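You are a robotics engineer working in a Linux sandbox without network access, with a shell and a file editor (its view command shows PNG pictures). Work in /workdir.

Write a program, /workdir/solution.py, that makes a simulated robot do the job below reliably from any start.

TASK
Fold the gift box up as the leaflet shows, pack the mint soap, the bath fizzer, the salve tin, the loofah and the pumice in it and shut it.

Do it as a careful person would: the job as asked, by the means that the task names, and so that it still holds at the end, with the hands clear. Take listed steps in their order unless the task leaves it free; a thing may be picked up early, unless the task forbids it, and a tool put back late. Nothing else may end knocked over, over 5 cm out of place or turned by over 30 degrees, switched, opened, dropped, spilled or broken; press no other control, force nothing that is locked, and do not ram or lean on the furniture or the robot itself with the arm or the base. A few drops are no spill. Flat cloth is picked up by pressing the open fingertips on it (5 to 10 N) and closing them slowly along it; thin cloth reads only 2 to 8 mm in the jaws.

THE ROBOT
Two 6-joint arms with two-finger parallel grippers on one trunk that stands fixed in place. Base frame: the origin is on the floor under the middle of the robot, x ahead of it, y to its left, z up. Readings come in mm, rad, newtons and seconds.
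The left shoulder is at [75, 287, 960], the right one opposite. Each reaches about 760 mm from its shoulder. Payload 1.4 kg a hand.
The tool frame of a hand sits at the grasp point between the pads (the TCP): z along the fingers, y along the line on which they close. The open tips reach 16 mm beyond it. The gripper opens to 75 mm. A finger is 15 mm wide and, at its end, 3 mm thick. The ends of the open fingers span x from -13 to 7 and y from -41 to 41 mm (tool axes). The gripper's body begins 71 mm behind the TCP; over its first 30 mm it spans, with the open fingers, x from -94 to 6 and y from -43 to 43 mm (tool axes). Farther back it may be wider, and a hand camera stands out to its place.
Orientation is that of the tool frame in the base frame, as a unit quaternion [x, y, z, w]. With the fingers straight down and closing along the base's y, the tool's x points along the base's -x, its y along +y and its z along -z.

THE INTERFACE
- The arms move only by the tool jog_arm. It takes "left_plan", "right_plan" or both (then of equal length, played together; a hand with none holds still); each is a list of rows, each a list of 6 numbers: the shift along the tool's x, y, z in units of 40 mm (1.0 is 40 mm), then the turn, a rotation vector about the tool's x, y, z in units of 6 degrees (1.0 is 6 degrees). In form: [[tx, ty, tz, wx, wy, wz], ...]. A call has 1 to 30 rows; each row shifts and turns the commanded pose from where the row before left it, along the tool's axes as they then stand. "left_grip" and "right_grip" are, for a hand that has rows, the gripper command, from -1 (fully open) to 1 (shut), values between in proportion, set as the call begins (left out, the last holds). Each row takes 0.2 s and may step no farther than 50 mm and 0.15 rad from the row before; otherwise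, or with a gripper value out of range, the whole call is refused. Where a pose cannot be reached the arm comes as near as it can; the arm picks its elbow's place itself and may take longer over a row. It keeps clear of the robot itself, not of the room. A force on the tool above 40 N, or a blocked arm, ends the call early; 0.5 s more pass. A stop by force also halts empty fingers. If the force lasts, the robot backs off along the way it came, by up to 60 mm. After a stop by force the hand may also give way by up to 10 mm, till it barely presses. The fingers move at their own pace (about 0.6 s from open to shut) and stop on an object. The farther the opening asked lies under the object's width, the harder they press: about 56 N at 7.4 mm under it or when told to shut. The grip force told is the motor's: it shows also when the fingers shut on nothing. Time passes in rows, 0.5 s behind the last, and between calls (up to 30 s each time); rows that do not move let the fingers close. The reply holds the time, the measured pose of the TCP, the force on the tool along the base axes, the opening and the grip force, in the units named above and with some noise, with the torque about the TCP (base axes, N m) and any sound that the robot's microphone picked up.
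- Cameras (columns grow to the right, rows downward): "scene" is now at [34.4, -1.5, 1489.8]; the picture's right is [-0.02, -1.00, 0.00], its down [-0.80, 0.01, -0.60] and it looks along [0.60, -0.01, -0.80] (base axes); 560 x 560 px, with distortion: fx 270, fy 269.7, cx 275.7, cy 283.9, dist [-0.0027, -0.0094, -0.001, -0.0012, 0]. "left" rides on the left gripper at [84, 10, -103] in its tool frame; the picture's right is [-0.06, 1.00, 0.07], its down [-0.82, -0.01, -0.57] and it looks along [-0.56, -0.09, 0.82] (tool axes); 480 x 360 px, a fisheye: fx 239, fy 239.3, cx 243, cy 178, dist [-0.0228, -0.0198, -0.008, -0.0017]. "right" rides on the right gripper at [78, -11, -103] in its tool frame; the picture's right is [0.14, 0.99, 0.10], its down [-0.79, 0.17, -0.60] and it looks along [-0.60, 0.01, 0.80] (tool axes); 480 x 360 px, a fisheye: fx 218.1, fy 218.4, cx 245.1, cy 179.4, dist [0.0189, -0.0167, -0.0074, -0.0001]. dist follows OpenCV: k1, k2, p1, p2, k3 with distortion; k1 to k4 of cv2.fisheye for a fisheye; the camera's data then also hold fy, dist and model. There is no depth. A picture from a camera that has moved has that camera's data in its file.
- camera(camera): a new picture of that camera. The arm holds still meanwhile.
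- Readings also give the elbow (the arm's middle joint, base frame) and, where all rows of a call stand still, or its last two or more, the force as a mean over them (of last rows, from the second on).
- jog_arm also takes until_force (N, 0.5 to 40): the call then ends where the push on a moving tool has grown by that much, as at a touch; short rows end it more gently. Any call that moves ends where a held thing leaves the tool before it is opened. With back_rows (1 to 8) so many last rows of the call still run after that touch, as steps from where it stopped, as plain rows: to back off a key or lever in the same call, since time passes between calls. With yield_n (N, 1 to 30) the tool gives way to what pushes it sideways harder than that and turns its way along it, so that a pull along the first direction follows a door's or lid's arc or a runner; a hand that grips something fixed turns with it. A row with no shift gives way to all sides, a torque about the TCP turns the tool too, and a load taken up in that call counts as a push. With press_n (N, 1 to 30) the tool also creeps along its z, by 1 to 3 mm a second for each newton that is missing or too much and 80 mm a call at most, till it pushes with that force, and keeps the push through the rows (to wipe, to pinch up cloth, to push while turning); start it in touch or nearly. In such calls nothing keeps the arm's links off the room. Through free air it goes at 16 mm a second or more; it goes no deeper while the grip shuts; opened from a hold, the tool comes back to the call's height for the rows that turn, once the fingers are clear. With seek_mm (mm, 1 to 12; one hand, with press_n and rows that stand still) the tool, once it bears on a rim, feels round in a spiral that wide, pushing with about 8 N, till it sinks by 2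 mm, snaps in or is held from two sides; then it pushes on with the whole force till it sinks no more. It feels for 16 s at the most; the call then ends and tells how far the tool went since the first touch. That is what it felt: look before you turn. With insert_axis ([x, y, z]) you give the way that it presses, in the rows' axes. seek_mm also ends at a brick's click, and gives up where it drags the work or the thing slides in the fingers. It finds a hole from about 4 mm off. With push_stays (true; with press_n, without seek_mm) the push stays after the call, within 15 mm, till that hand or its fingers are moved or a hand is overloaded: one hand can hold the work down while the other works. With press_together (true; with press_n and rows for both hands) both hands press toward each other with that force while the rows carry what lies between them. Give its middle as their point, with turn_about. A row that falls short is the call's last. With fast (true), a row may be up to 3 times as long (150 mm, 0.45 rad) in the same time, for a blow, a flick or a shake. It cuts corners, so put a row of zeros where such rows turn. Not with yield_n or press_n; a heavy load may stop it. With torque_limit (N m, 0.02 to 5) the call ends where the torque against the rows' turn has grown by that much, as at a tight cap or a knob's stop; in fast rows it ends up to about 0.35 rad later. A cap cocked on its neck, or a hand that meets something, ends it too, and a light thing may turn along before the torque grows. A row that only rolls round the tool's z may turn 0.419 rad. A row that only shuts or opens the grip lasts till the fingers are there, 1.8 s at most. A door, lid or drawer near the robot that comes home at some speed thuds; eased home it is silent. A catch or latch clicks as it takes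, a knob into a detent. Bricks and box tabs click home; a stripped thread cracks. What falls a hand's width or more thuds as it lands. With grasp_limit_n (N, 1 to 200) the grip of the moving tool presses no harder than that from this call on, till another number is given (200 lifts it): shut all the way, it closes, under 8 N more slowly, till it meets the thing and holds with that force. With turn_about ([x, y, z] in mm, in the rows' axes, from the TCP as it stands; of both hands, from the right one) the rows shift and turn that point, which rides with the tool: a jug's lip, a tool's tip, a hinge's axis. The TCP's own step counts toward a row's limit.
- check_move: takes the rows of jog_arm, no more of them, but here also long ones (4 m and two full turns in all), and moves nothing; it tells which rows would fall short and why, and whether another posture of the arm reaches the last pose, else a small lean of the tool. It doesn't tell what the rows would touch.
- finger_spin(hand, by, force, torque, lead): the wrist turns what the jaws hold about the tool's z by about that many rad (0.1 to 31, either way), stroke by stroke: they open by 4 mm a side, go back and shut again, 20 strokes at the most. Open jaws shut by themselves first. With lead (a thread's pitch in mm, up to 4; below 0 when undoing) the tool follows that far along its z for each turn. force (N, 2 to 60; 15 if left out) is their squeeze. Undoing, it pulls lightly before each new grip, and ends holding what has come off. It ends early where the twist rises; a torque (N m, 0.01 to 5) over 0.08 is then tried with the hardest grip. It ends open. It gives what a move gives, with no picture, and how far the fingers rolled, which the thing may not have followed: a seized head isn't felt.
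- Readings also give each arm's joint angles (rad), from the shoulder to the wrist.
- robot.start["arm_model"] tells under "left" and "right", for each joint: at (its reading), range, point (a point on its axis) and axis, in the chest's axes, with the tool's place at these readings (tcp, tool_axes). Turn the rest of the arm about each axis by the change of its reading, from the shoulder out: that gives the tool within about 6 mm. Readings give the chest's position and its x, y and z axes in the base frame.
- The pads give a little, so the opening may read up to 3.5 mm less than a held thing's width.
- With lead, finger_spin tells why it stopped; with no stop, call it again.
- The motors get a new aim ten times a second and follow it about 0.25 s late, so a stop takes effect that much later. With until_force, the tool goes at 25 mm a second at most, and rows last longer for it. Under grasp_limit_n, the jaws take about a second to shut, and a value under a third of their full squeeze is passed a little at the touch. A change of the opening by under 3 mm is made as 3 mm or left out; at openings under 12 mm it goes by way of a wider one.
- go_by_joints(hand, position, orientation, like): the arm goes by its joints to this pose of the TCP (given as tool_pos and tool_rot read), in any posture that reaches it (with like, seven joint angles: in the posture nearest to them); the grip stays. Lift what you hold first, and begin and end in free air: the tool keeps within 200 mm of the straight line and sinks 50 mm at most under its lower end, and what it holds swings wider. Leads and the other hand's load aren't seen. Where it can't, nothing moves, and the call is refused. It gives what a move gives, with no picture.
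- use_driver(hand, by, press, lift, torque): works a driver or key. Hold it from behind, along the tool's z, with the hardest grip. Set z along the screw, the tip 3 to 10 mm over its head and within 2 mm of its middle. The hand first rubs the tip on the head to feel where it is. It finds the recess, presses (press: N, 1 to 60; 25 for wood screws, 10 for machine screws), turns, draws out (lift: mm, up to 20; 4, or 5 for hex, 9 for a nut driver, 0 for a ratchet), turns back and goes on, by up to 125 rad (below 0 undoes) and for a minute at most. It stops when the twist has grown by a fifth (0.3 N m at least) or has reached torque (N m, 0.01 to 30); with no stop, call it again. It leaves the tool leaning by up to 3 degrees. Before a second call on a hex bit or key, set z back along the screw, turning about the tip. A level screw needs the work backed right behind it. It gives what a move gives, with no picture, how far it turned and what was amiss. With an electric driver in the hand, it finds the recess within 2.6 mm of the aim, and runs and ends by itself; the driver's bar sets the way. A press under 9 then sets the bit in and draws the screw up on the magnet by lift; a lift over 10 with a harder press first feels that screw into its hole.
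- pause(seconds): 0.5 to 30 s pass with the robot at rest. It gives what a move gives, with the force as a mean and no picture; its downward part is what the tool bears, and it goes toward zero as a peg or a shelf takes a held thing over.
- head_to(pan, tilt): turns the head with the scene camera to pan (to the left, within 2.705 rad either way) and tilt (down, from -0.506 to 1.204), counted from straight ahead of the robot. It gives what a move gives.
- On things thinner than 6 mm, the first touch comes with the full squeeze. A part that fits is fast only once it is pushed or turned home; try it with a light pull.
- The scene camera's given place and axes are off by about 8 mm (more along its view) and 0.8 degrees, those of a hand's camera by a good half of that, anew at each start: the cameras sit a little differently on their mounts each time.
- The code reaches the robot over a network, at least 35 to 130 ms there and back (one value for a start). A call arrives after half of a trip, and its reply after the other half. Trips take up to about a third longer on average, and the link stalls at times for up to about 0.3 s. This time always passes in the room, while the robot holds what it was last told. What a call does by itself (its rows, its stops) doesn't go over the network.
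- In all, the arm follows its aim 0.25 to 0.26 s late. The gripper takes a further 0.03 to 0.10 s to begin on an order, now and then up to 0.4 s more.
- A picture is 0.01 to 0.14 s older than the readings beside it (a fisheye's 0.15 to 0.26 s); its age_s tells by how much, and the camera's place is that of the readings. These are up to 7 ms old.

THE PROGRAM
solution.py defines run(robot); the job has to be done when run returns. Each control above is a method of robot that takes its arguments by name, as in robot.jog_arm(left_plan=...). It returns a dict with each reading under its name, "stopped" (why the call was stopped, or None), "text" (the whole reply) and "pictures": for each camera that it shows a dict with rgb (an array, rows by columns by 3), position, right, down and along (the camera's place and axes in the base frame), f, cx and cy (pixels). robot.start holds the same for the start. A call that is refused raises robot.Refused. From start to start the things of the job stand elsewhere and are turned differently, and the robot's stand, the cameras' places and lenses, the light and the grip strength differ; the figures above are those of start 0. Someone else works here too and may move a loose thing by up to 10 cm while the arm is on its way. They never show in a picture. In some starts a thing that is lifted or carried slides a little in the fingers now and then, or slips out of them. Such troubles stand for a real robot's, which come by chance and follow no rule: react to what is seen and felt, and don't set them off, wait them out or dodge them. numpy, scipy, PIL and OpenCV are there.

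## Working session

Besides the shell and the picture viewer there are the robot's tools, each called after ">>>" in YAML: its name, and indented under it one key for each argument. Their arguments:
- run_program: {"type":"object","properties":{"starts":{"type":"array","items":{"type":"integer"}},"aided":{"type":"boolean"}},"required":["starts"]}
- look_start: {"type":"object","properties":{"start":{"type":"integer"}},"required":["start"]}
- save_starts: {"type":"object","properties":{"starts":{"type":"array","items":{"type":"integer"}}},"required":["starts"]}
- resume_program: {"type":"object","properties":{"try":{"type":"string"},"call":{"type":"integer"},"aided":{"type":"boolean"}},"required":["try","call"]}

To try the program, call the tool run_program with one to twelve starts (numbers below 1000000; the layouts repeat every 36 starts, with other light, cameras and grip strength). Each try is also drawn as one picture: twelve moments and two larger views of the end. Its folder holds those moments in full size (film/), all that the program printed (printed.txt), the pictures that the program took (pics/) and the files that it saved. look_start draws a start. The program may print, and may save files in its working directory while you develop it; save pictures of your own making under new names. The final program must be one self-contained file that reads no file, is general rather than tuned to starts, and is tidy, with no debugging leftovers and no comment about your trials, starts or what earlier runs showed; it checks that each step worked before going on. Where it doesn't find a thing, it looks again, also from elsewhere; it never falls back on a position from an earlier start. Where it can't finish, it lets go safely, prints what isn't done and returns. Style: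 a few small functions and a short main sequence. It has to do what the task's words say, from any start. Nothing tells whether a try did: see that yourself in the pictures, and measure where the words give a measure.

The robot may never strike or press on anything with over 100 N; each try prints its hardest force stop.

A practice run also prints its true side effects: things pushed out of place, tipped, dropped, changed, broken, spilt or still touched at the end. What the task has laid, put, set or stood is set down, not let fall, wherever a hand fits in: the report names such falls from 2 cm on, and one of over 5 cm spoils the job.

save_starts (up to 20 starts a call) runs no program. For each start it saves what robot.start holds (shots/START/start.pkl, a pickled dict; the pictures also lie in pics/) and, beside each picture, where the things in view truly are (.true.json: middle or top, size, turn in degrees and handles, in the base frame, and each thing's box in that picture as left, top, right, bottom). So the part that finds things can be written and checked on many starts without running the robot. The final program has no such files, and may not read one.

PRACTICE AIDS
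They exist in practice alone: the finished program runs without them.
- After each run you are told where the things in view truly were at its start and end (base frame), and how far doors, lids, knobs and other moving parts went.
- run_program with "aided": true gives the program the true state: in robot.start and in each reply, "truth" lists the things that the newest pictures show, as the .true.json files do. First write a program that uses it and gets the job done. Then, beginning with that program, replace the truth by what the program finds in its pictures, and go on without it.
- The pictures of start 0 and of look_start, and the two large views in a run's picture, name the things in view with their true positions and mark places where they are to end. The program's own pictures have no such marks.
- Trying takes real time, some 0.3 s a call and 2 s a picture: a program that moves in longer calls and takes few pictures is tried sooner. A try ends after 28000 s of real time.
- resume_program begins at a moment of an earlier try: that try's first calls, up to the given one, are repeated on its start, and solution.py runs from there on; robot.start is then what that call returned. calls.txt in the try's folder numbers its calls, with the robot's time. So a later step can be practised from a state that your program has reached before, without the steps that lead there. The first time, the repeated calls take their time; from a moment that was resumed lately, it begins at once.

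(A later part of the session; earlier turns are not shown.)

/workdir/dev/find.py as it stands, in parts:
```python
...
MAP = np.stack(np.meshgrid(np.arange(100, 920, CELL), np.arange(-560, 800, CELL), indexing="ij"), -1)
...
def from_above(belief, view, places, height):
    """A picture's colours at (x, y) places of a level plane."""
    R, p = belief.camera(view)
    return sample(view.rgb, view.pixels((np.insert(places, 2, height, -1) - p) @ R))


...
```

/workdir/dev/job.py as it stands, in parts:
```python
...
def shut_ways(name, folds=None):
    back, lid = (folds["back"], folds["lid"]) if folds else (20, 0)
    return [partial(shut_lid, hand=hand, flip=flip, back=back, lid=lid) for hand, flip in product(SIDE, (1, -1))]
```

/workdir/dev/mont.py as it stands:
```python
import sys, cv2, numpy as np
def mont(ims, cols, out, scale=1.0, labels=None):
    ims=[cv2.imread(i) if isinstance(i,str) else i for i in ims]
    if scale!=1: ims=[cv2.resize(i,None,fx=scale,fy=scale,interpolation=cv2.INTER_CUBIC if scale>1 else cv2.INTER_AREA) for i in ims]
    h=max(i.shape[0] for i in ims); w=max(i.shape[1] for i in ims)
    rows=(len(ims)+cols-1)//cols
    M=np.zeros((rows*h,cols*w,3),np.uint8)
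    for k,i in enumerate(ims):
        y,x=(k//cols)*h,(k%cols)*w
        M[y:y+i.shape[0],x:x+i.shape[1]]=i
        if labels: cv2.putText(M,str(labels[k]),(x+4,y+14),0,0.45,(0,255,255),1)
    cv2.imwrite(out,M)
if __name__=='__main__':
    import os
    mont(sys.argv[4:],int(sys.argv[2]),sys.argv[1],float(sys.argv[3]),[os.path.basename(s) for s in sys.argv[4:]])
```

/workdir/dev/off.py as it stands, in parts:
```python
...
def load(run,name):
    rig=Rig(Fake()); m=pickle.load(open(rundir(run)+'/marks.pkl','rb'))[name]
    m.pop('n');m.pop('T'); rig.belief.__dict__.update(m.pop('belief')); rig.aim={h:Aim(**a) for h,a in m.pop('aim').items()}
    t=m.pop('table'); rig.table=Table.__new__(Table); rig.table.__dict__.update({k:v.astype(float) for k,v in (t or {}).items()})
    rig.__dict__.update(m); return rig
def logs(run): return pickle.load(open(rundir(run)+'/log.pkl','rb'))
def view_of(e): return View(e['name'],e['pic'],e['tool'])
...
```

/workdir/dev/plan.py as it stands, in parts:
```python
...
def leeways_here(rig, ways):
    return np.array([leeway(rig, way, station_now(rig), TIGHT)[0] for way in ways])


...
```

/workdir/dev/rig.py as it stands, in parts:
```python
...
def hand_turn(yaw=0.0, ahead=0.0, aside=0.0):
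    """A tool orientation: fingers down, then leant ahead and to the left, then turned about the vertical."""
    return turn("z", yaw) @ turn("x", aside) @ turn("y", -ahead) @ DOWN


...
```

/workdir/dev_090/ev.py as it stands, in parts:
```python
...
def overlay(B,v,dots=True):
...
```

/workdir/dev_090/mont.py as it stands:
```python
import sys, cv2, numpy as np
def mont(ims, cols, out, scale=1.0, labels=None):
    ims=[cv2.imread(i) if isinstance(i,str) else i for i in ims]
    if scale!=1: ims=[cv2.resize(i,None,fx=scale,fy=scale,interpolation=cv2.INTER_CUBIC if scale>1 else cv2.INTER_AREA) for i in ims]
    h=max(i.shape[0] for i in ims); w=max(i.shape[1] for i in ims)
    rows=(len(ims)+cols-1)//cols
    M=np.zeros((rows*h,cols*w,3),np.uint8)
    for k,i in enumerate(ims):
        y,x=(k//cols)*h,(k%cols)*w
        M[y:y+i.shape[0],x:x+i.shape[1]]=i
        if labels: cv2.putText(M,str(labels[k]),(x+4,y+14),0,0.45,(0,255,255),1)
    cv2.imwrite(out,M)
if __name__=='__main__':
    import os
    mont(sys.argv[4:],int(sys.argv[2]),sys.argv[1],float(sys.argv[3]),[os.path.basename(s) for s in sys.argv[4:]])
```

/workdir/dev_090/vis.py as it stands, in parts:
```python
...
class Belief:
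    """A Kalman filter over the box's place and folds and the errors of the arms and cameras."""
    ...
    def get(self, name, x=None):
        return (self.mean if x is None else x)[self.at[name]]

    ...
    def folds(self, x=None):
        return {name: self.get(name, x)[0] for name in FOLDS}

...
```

```bash
cd /workdir; dev/L 4
```

```text
##### 092_start11 
box [485 174 741 57]  ls=19 ls=32 ls=64
80 carry ll [360 229 -10] >  ls=88 rs=18
133 lift L rs 
 !! 142 stopped stopped in row 3 (L hand): the force on the tool passed its limit at 40 N (the readings are from after the stop) 
RECOVER stopped in row 3 (L hand): the force on the tool passed its limit at 40 N (the readings are from after the stop) rs=31  rs=66
170 bend L rs > lbe=-13 rs=88 rfe=-14 rbe=-14 
190 tuck L lfe 100 > lfe=76 
213 tuck L lbe 25 > lbe=90/96  [432 134 -40]
254 tuck L rfe 75 > rfe=89/84 
277 tuck R rbe 25 > rbe=91/96 
300 tip L front > front=21 
319 carry ll [432 134 -20] > front=18 
337 roll R 33 
 ~~ 365 heard click, click > front=90 top=80 inner=99 lfe=90 rfe=90 
376 carry ll [288 305 0] > ERR [2 -4 3 1] 
394 lift L rw > rw=24 ERR [1 0 4 1] 
411 lift L lw > lw=20 ERR [0 -4 4 1] 
428 lift L lw > lw=33 ERR [0 -3 4 1] 
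445 scoop L lw > lw=65 ERR [-1 -2 4 1] 
466 bend L lw > lw=90 ERR [0 -4 5 1] 
484 scoop L rw > rw=65 ERR [0 -2 5 0] 
504 bend L rw > rw=90 ERR [2 1 5 0] 
523 lift L flap > flap=21/26 ERR [2 -2 5 1] 
539 carry ll [360 96 70] > ERR [-2 1 6 0] 
556 scoop L flap > flap=67/72 ERR [0 -4 6 1] 
576 tip L back > back=23 ERR [1 -1 5 2] 
595 carry ll [372 77 80] > ls=92 ERR [3 0 6 1] 
== mark pack 612 t=986 
618 take R [-260 -309 9] lean30 mint [1 -8 14] put [-25 -52] [-4 -1 2] 
646 take R [-317 -164 9] lean0 pumi [4 -3 14] put [-29 52] [0 -1 2] 
667 take R [-318 -233 9] lean10 loof [2 -11 15] put [23 36] [2 -1 3] 
688 take R [-250 -237 9] lean20 bath [-1 -2 16] put [35 -40] [-2 -1 4] 
716 take R [-339 -306 9] lean30 salv [2 -8 14] put [-21 0] [-5 -5 2] 
735 shut L 
 !! 751 stopped stopped in row 3 (R hand): the held thing L the tool > back=88 lid=95/91 flap=85 ERR [1 0 6 1] 
== mark end 765 t=1213 
##### 092_start12 
box [347 303 737 17] 
27 lift L ls 
 !! 36 stopped stopped in row 4 (L hand): the force on the tool passed its limit at 40 N (the readings are from after the stop) 
RECOVER stopped in row 4 (L hand): the force on the tool passed its limit at 40 N (the readings are from after the stop) ls=18/11  ls=30 ls=65 ls=88 rs=18
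117 lift L rs 
 !! 127 stopped stopped in row 1 (L hand): the force on the tool passed its limit at 40 N (the readings are from after the stop) 
RECOVER stopped in row 1 (L hand): the force on the tool passed its limit at 40 N (the readings are from after the stop) rs=28  rs=66
154 bend L rs <l#28:53> > rs=89 rfe=-16 rbe=-16 
173 tuck L lbe 0 > lbe=95/102 
196 carry lr [264 305 60] <l#34:37> 
RECOVER the box is not where it was rbe=-16/-6 
206 carry ll [348 210 30] <l#36:48> > 
224 tuck R rfe 75 > rfe=85 
247 carry lr [264 229 60] <l#43:44> 
RECOVER the box is not where it was rbe=-16/-0 
257 carry lr [264 229 60] <l#45:42> > 
274 tuck L rbe 85 <l#49:52> 
RECOVER the box is not where it was rbe=-16/3 
292 tuck L rbe 50 > rbe=90/96 
315 carry lr [348 362 -30] <l#56:57> > rs=89 
333 tuck L lfe 75 <l#59:38> 
RECOVER the box is not where it was 
351 tuck L lfe 100 <l#62:49> > lfe=86/92 
374 tip L front > front=21 
392 carry ll [348 210 40] <l#68:56> <l#69:53> > 
410 roll R 33 > front=90/86 top=80/28 inner=100/79 lfe=90 rfe=90  lw=11 lw=26 lw=64
521 carry lr [240 305 10] > top=80/14 inner=100/90  rw=11 lw=90 rw=28 rw=65 rw=90 flap=17 flap=33
665 carry lr [324 267 90] >  flap=65/70
702 tip L back > back=23 
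720 carry lr [336 210 90] > top=80/10 
== mark pack 737 t=1159 
743 take R [-330 -170 9] lean20 mint [11 3 11] put [-21 44] [9 0 -1] 
765 take L [-162 -91 9] lean0 pumi [2 2 11] <l#125:57> put [39 -52] [2 -1 -2] 
786 take R [-355 -77 9] lean30 loof [4 -3 12] put [-21 -44] [-1 -2 0] 
807 take L [-258 -59 9] lean0 bath [3 2 12] put [39 44] [2 -3 -1] 
830 take L [-240 -172 9] lean21 salv [3 3 11] put [27 -4] [0 -2 2] tilt28 
847 shut L 
 ~~ 855 heard click, click 
 !! 864 stopped stopped in row 2 (R hand): the held thing L the tool 
 !! 865 stopped stopped in row 6 (L hand): the force on the tool passed its limit at 40 N (the readings are from after the stop) 
RECOVER stopped in row 6 (L hand): the force on the tool passed its limit at 40 N (the readings are from after the stop) <s#136:48> top=86/10 inner=93 back=44/22 lid=28/-33 lfe=90 
END there is no room to work on the box 
##### 092_start34 
box [461 58 741 34] 
27 lift L ls > ERR [-6 -1 3 0] 
44 lift L ls > ERR [-6 0 4 0] 
62 lift L ls > ERR [-5 0 4 1] 
79 lift L ls > ERR [-7 -1 4 1] 
96 lift L ls > ERR [-7 0 5 1] 
113 lift L ls > ERR [-6 1 5 1] 
130 lift L ls > ERR [-5 0 5 1] 
147 lift L ls > ERR [-6 0 5 1] 
163 lift L ls > ERR [-5 1 5 1] 
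180 lift L ls > ERR [-6 0 5 1] 
197 lift L ls > ERR [-6 0 6 1] 
214 lift L ls > ERR [-6 0 6 1] 
231 lift L ls > ERR [-6 0 6 1] 
248 lift L ls > ERR [-5 1 6 1] 
265 lift L ls > ERR [-6 1 6 1] 
282 lift L ls > ERR [-6 1 6 1] 
END the card does not stay folded 
##### 092_start9 
box [431 203 747 50]  ls=18 ls=29 ls=63 rs=8 rs=23
121 carry ll [348 267 -10] >  rs=66 ls=89 rs=88
199 tuck L lfe 100 <l#36:52> 
RECOVER the box is not where it was lfe=-15/-21 
217 tuck L lfe 100 <l#39:53> > lfe=83 ERR [1 -1 3 -1] 
240 tuck L lbe 25 > lbe=91/96 ERR [-1 -3 3 0] 
263 carry ll [396 153 20] > ERR [-1 -2 3 0] 
280 tuck R rfe 55 > ls=88 rfe=89 
303 carry ll [336 381 30] > ERR [-2 -5 3 0] 
321 tuck L rbe 50 
 ~~ 326 heard thud <l#57:0> 
RECOVER the box is not where it was <s#58:0> <s#58:3> <s#59:1> <s#59:3> <s#60:0> <s#60:3> 
END the box is not to be seen 
```

```bash
cd /workdir; dev/T 92_9 310-328 | cut -c1-100; python3 - <<'E'
exec(open('/workdir/dev/off.py').read())
L=logs('92_9'); ix=[54,55,56,57,58]; print([(L[i]['name'],L[i]['n']) for i in ix])
ims=[L[i]['pic']['rgb'][...,::-1] for i in ix]
rig=load('92_9','303'); v=view_of(L[7]); im=from_above(rig.belief,v,MAP,750)[...,::-1].copy(); im[rig.table.clear==0]*=(1,1,.3); im[rig.table.inside==0]*=.5
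ims=[cv2.resize(i[110:410,40:440],(480,360)) if len(i)==560 else i for i in ims]+[cv2.resize(im[::-1,::-1].astype(np.uint8),(480,360))]
mont(ims,3,'/tmp/a.png',1,['']*6)
E
```

```text
310 l 10,96,29 d 1,-1,1 F 0,1,1 w38  [1 8 5] 0.1
312 l 15,333,35 d 0,-3,1 F -3,-2,1 w2 ls=87 [ 23 236 9] 11.1 tilt2
313 l 10,96,29 d 0,-3,3 F 0,-1,0 w2  [-1 0 6] 1.0 tilt1
315 l 10,96,110 d 1,-4,0 F -1,0,-1 w30  [-1 0 5] 0.0
318 l 15,198,196 d 2,0,1 F -4,-2,-2 w30  
322 r -160,-60,93 d 1,-1,3 F -7,-5,0 w0  [0 5 5] -0.0
326 r -160,-60,3 d -78,-77,-92 F 2,1,0 w0  [-281 288 -680] -114.0 tilt174
327 l 104,-133,92 d 1,-2,-1 F -6,5,-1 w0  [-289 278 -688] -115.0 tilt180
[('left', 317), ('scene', 320), ('right', 325), ('left', 330), ('scene', 338)]
```

View /tmp/a.png

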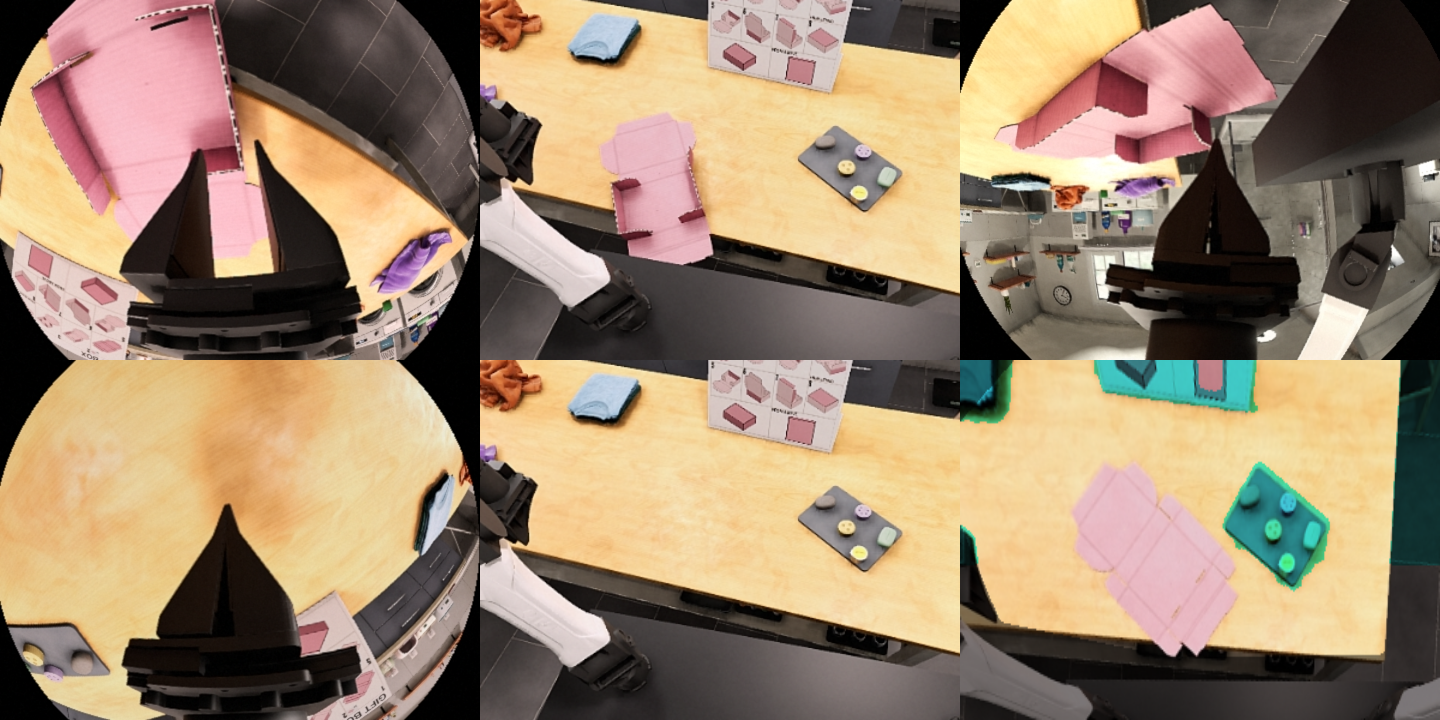

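```bash
cd /workdir; dev/T 92_12 428-470 | grep -v ',65 d' | cut -c1-90; echo; dev/T 92_12 33-36 124-127 | cut -c1-80; dev/T 92_11 139-142 | cut -c1-80; echo; dev/T 92_12 852-866 | cut -c1-110; echo; dev/T 92_34 32-38 | cut -c1-90
```

```text
428 r -40,-45,53 d -6,-1,-9 F -2,0,6 w42 rs=90 rfe=91 front=89 top=96 inner=12 ls=90 [ 4 -
429 r -81,-45,18 d 1,-3,-2 F -6,-1,6 w42 inner=38 
431 r -80,-45,8 d 0,-3,-4 F 5,0,2 w27 rfe=90 top=81 inner=78 
432 r -72,-45,8 d 6,0,-3 F -1,-1,0 w27  
434 l -70,65,71 d 0,1,-3 F 3,-2,-2 w0 top=70 inner=110 lfe=90 [ 5 -3 1] 0.2
437 l -70,65,53 d 30,-3,-28 F -1,1,0 w0  
440 l -66,65,53 d 36,-3,-31 F -1,0,2 w0  
444 l -74,65,53 d 32,-2,-33 F -2,0,2 w0 top=80 inner=101 
447 l -62,65,53 d 42,-4,-38 F 0,0,1 w0  
451 l -69,65,53 d 53,-5,-46 F 1,0,0 w0  
455 l -73,65,53 d 52,-3,-46 F 2,-2,0 w0  
457 l -70,105,113 d 0,0,-1 F 3,-3,-2 w0  
459 l 149,332,204 d 1,-1,0 F -5,-1,-2 w0  [ 4 -3 1] 0.2
460 r -72,-45,110 d -1,0,-6 F -2,0,-2 w30  
463 r -493,-486,204 d 1,2,-1 F -2,5,-2 w30  
467 l 205,59,73 d -1,1,1 F -6,2,1 w75  [ 3 -5 1] -0.7

33 l 0,73,9 d 0,0,1 F 0,1,0 w75  [ 5 -2 0] 0.5
34 l 0,85,3 d 0,3,-2 F 2,1,24 w75  
35 l 0,85,3 d 0,3,-2 F 1,2,22 w69  [ 5 -1 0] 0.5
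124 l 0,-71,3 d 1,-3,-3 F 1,0,24 w75  [ 4 -2 0] 0.6
125 l 0,-71,3 d 1,-4,-2 F 1,0,22 w68  [ 4 -4 0] 0.6
126 l 0,-71,3 d 1,-1,-3 F 4,-4,21 w57 rs=64 
139 l 0,-70,26 d -1,-1,0 F 0,-1,0 w75  [-9 2 6] -0.3
140 l 0,-70,3 d 1,-3,-1 F -3,1,23 w75  
141 l 0,-70,3 d 1,-4,-1 F -3,2,23 w68  [-9 1 6] -0.3

852 r -68,-10,78 d 1,-2,4 F 0,-2,1 w30  [-2 -2 1] -0.3
853 r -68,-10,78 d 0,0,1 F 0,-1,2 w30  
854 r -68,-10,52 d -2,3,-2 F 1,-2,3 w30 inner=99 
855 r -68,-10,52 d -3,1,-4 F 1,1,3 w22  [-4 -3 1] -0.3
856 l 291,0,144 d -1,2,0 F -5,4,-1 w0  
858 l 291,0,74 d 1,1,3 F 0,-1,1 w0  
859 l 175,0,168 d -7,4,1 F 2,-1,0 w0 top=86 inner=93 lid=4 [-4 -5 25] -1.3 tilt18
860 l 52,0,173 d -2,0,0 F 3,-1,0 w0 back=67 lid=8 [-13 -5 30] -1.3 tilt23
861 l -16,0,132 d 4,2,1 F 2,0,1 w0 back=91 lid=40 [-13 -5 28] -1.3 tilt20
862 l -34,0,101 d 23,-1,4 F 10,-1,10 w0 lid=54 flap=49 [-21 -8 14] -3.3 tilt10
863 r -68,-10,52 d -28,-1,-21 F -10,4,1 w22 back=85 flap=65 [-35 -8 1] 0.7

32 l 0,73,9 d -1,-1,2 F 0,-2,0 w75  [-2 1 4] 0.0
33 l 0,73,9 d 0,1,0 F -2,1,-1 w75  
34 l 0,85,3 d -5,7,0 F -3,4,27 w75  
35 l 0,85,3 d -5,7,-3 F -4,5,28 w69  
36 l 0,73,3 d -12,4,-1 F -5,6,25 w49  
37 l 0,73,3 d -10,6,3 F -2,-3,10 w74  
38 l 0,73,73 d 1,-1,-4 F 1,-2,-2 w75  [-2 1 5] 0.0
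```

```bash
cd /workdir; cat > dev/W <<'E'
#!/usr/bin/env python3
exec(open('/workdir/dev/ev.py').read().split("if __name__")[0])
ims=[]
for a in sys.argv[1:]:
    r,i=a.split(':'); e=logs(r)[int(i)]; B=Belief(); B.mean=e.get('after',e['before'][0]); im=overlay(B,view_of(e),0)
    ims.append(cv2.resize(im[130:400,80:440],(480,360)) if im.shape[0]==560 else im)
mont(ims,3 if len(ims)!=4 else 2,'/tmp/a.png',1,sys.argv[1:])
E
chmod +x dev/W; dev/W 92_12:34 92_12:43 92_12:59 92_12:68 92_9:36 92_12:136
```

```text
(no output)
```

View /tmp/a.png

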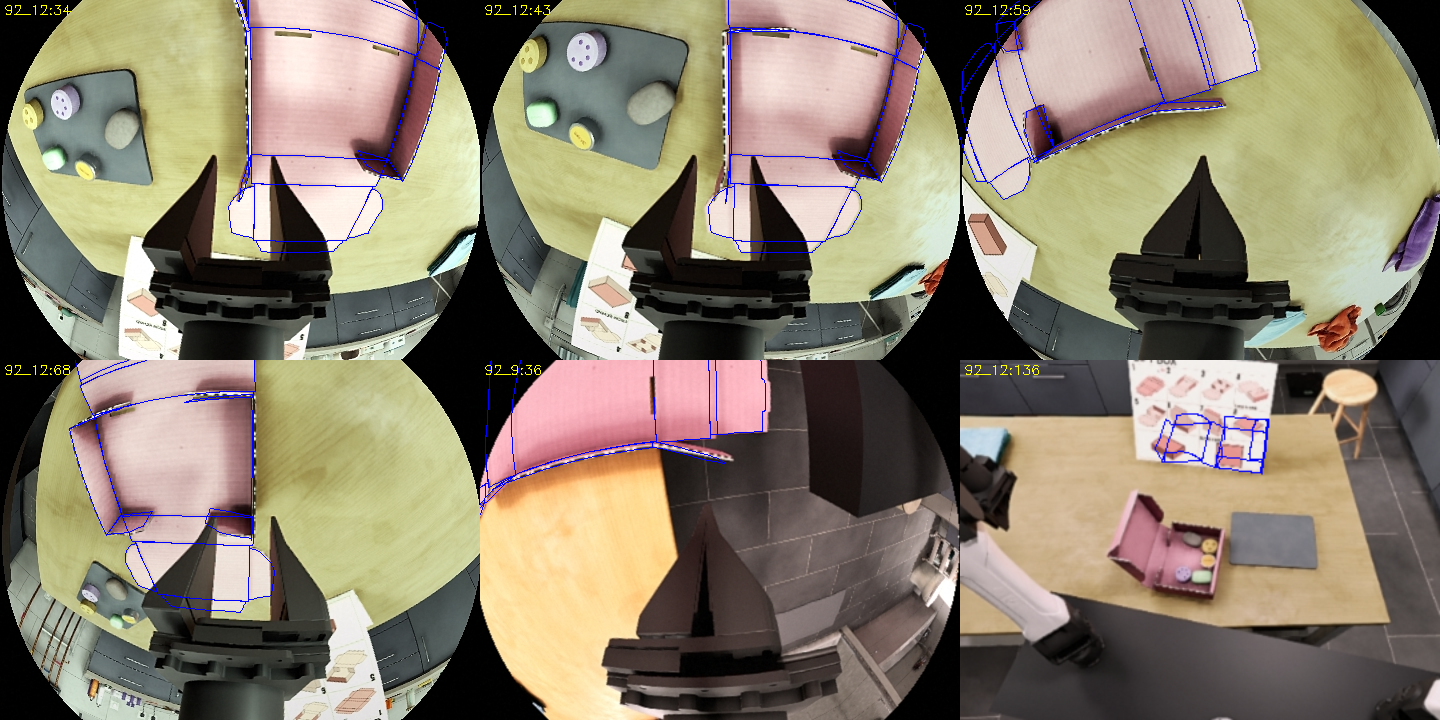

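```bash
cd /workdir; dev/T 92_11 741-756 | cut -c1-110; echo; dev/T 91_14 812-828 | cut -c1-110; ls runs/092_start12/film; python3 - <<'E'
exec(open('/workdir/dev/off.py').read())
print(hand_turn(-90,10,-22).round(2))
for r,m in (('92_12','847'),('92_11','735'),('91_14','803')):
    rig=load(r,m); print(rig.belief.get('box'),leeways_here(rig,shut_ways('lid',rig.belief.folds())),{k:round(rig.belief.folds()[k]) for k in('back','lid','flap')})
E
sed -n '434,440p' runs/092_start12/calls.txt | cut -c1-200
```

```text
741 r -68,-10,78 d 0,1,-1 F 1,-2,0 w30  [-1 9 11] -0.2
742 r -68,-10,52 d -1,1,-2 F -1,4,4 w30  
743 r -68,-10,52 d -2,0,-2 F 0,0,7 w23  
744 l 291,0,143 d 0,2,2 F -2,2,0 w0  
746 l 291,0,73 d 2,-1,3 F 0,0,1 w0  
747 l 175,0,168 d -6,-1,-1 F 1,2,-1 w0 lid=8 
748 l 52,0,173 d -2,0,1 F 0,-5,1 w0 lid=10 
749 l -16,0,132 d 1,2,3 F 1,-1,3 w0 lid=47 [-1 9 12] -0.2
750 l -34,0,101 d 2,2,5 F 2,-1,4 w0 lid=63 [-1 8 11] -0.2
752 r -68,-10,52 d -1,-2,-4 F -3,4,4 w21 inner=98 lid=67 flap=86 [-2 8 11] -0.2
752 r -68,-10,52 d -1,-2,-4 F -3,4,4 w21  
753 l -43,0,72 d 2,-1,5 F 1,2,6 w0 lid=80 flap=104 [-6 6 11] -1.2
754 r -84,-10,82 d -2,-1,-6 F 3,-2,-2 w21 back=86 lid=84 flap=92 [-13 7 11] -2.2
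755 r -138,-10,122 d 0,-2,-3 F 3,-3,0 w21  
756 l -48,0,52 d 3,1,-4 F 1,3,11 w0 lid=95 flap=85 

812 r -68,-10,78 d 1,0,-3 F -3,2,0 w30  [-9 -4 3] 0.2
813 r -68,-10,78 d 0,-1,-2 F 5,-5,-2 w30  
814 r -68,-10,52 d -3,-1,-2 F -2,2,4 w31  
815 r -68,-10,52 d -4,0,-3 F -3,1,5 w23  [-10 -4 4] 0.2
816 l 288,0,150 d 0,0,1 F -6,4,-1 w0  [-10 -4 3] 0.2
818 l 288,0,80 d 1,0,3 F 1,0,1 w0  
819 l 175,0,168 d -8,0,-1 F 2,-2,0 w0 lid=9 [-11 -5 3] -0.8
820 l 52,0,173 d -1,0,0 F 4,-4,1 w0 lid=10 [-11 -5 4] -0.8
821 l -16,0,132 d 3,0,0 F -1,0,3 w0 lid=47 
822 l -34,0,101 d 5,1,4 F 3,-1,6 w0 lid=66 flap=60 [-11 -5 3] -0.8
824 r -68,-10,52 d -3,0,-6 F -5,4,3 w22 back=84 flap=88 [-11 -6 3] -0.8
824 r -68,-10,52 d -3,0,-6 F -5,4,3 w22  
825 l -43,0,72 d 1,0,1 F 2,2,5 w0 lid=84 flap=103 [-17 -6 3] -1.8
826 r -85,-10,82 d -2,0,-8 F 5,-4,-1 w22 back=87 flap=92 [-21 -5 3] -1.8
827 r -138,-10,122 d 1,0,-4 F 4,-4,0 w22  
828 l -48,0,52 d 4,1,-4 F 1,-3,12 w0 lid=95 flap=85 
00_0s.png
01_82s.png
02_187s.png
03_382s.png
04_487s.png
05_641s.png
06_796s.png
07_927s.png
08_1042s.png
09_1156s.png
10_1265s.png
11_1391s.png
[[-0.1  0.9 -0.4]
 [ 1.   0.  -0.2]
 [-0.2 -0.4 -0.9]]
[347.1 217.5 735.1  90.9] [  20.   -10.6 -283.1 -283.1] {'back': 22, 'lid': 0, 'flap': 72}
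[384.7  78.5 734.7  80.8] [ 20.   -8.4 -52.4 -30.2] {'back': 22, 'lid': 0, 'flap': 69}
[346.3 248.5 737.7  88.1] [  11.5   -3.5 -310.5 -310.5] {'back': 24, 'lid': 0, 'flap': 66}
434 710.6 s jog_arm
435 712.0 s jog_arm
436 712.8 s jog_arm
437 714.2 s jog_arm
438 715.4 s jog_arm
439 716.2 s jog_arm
440 717.6 s jog_arm
```

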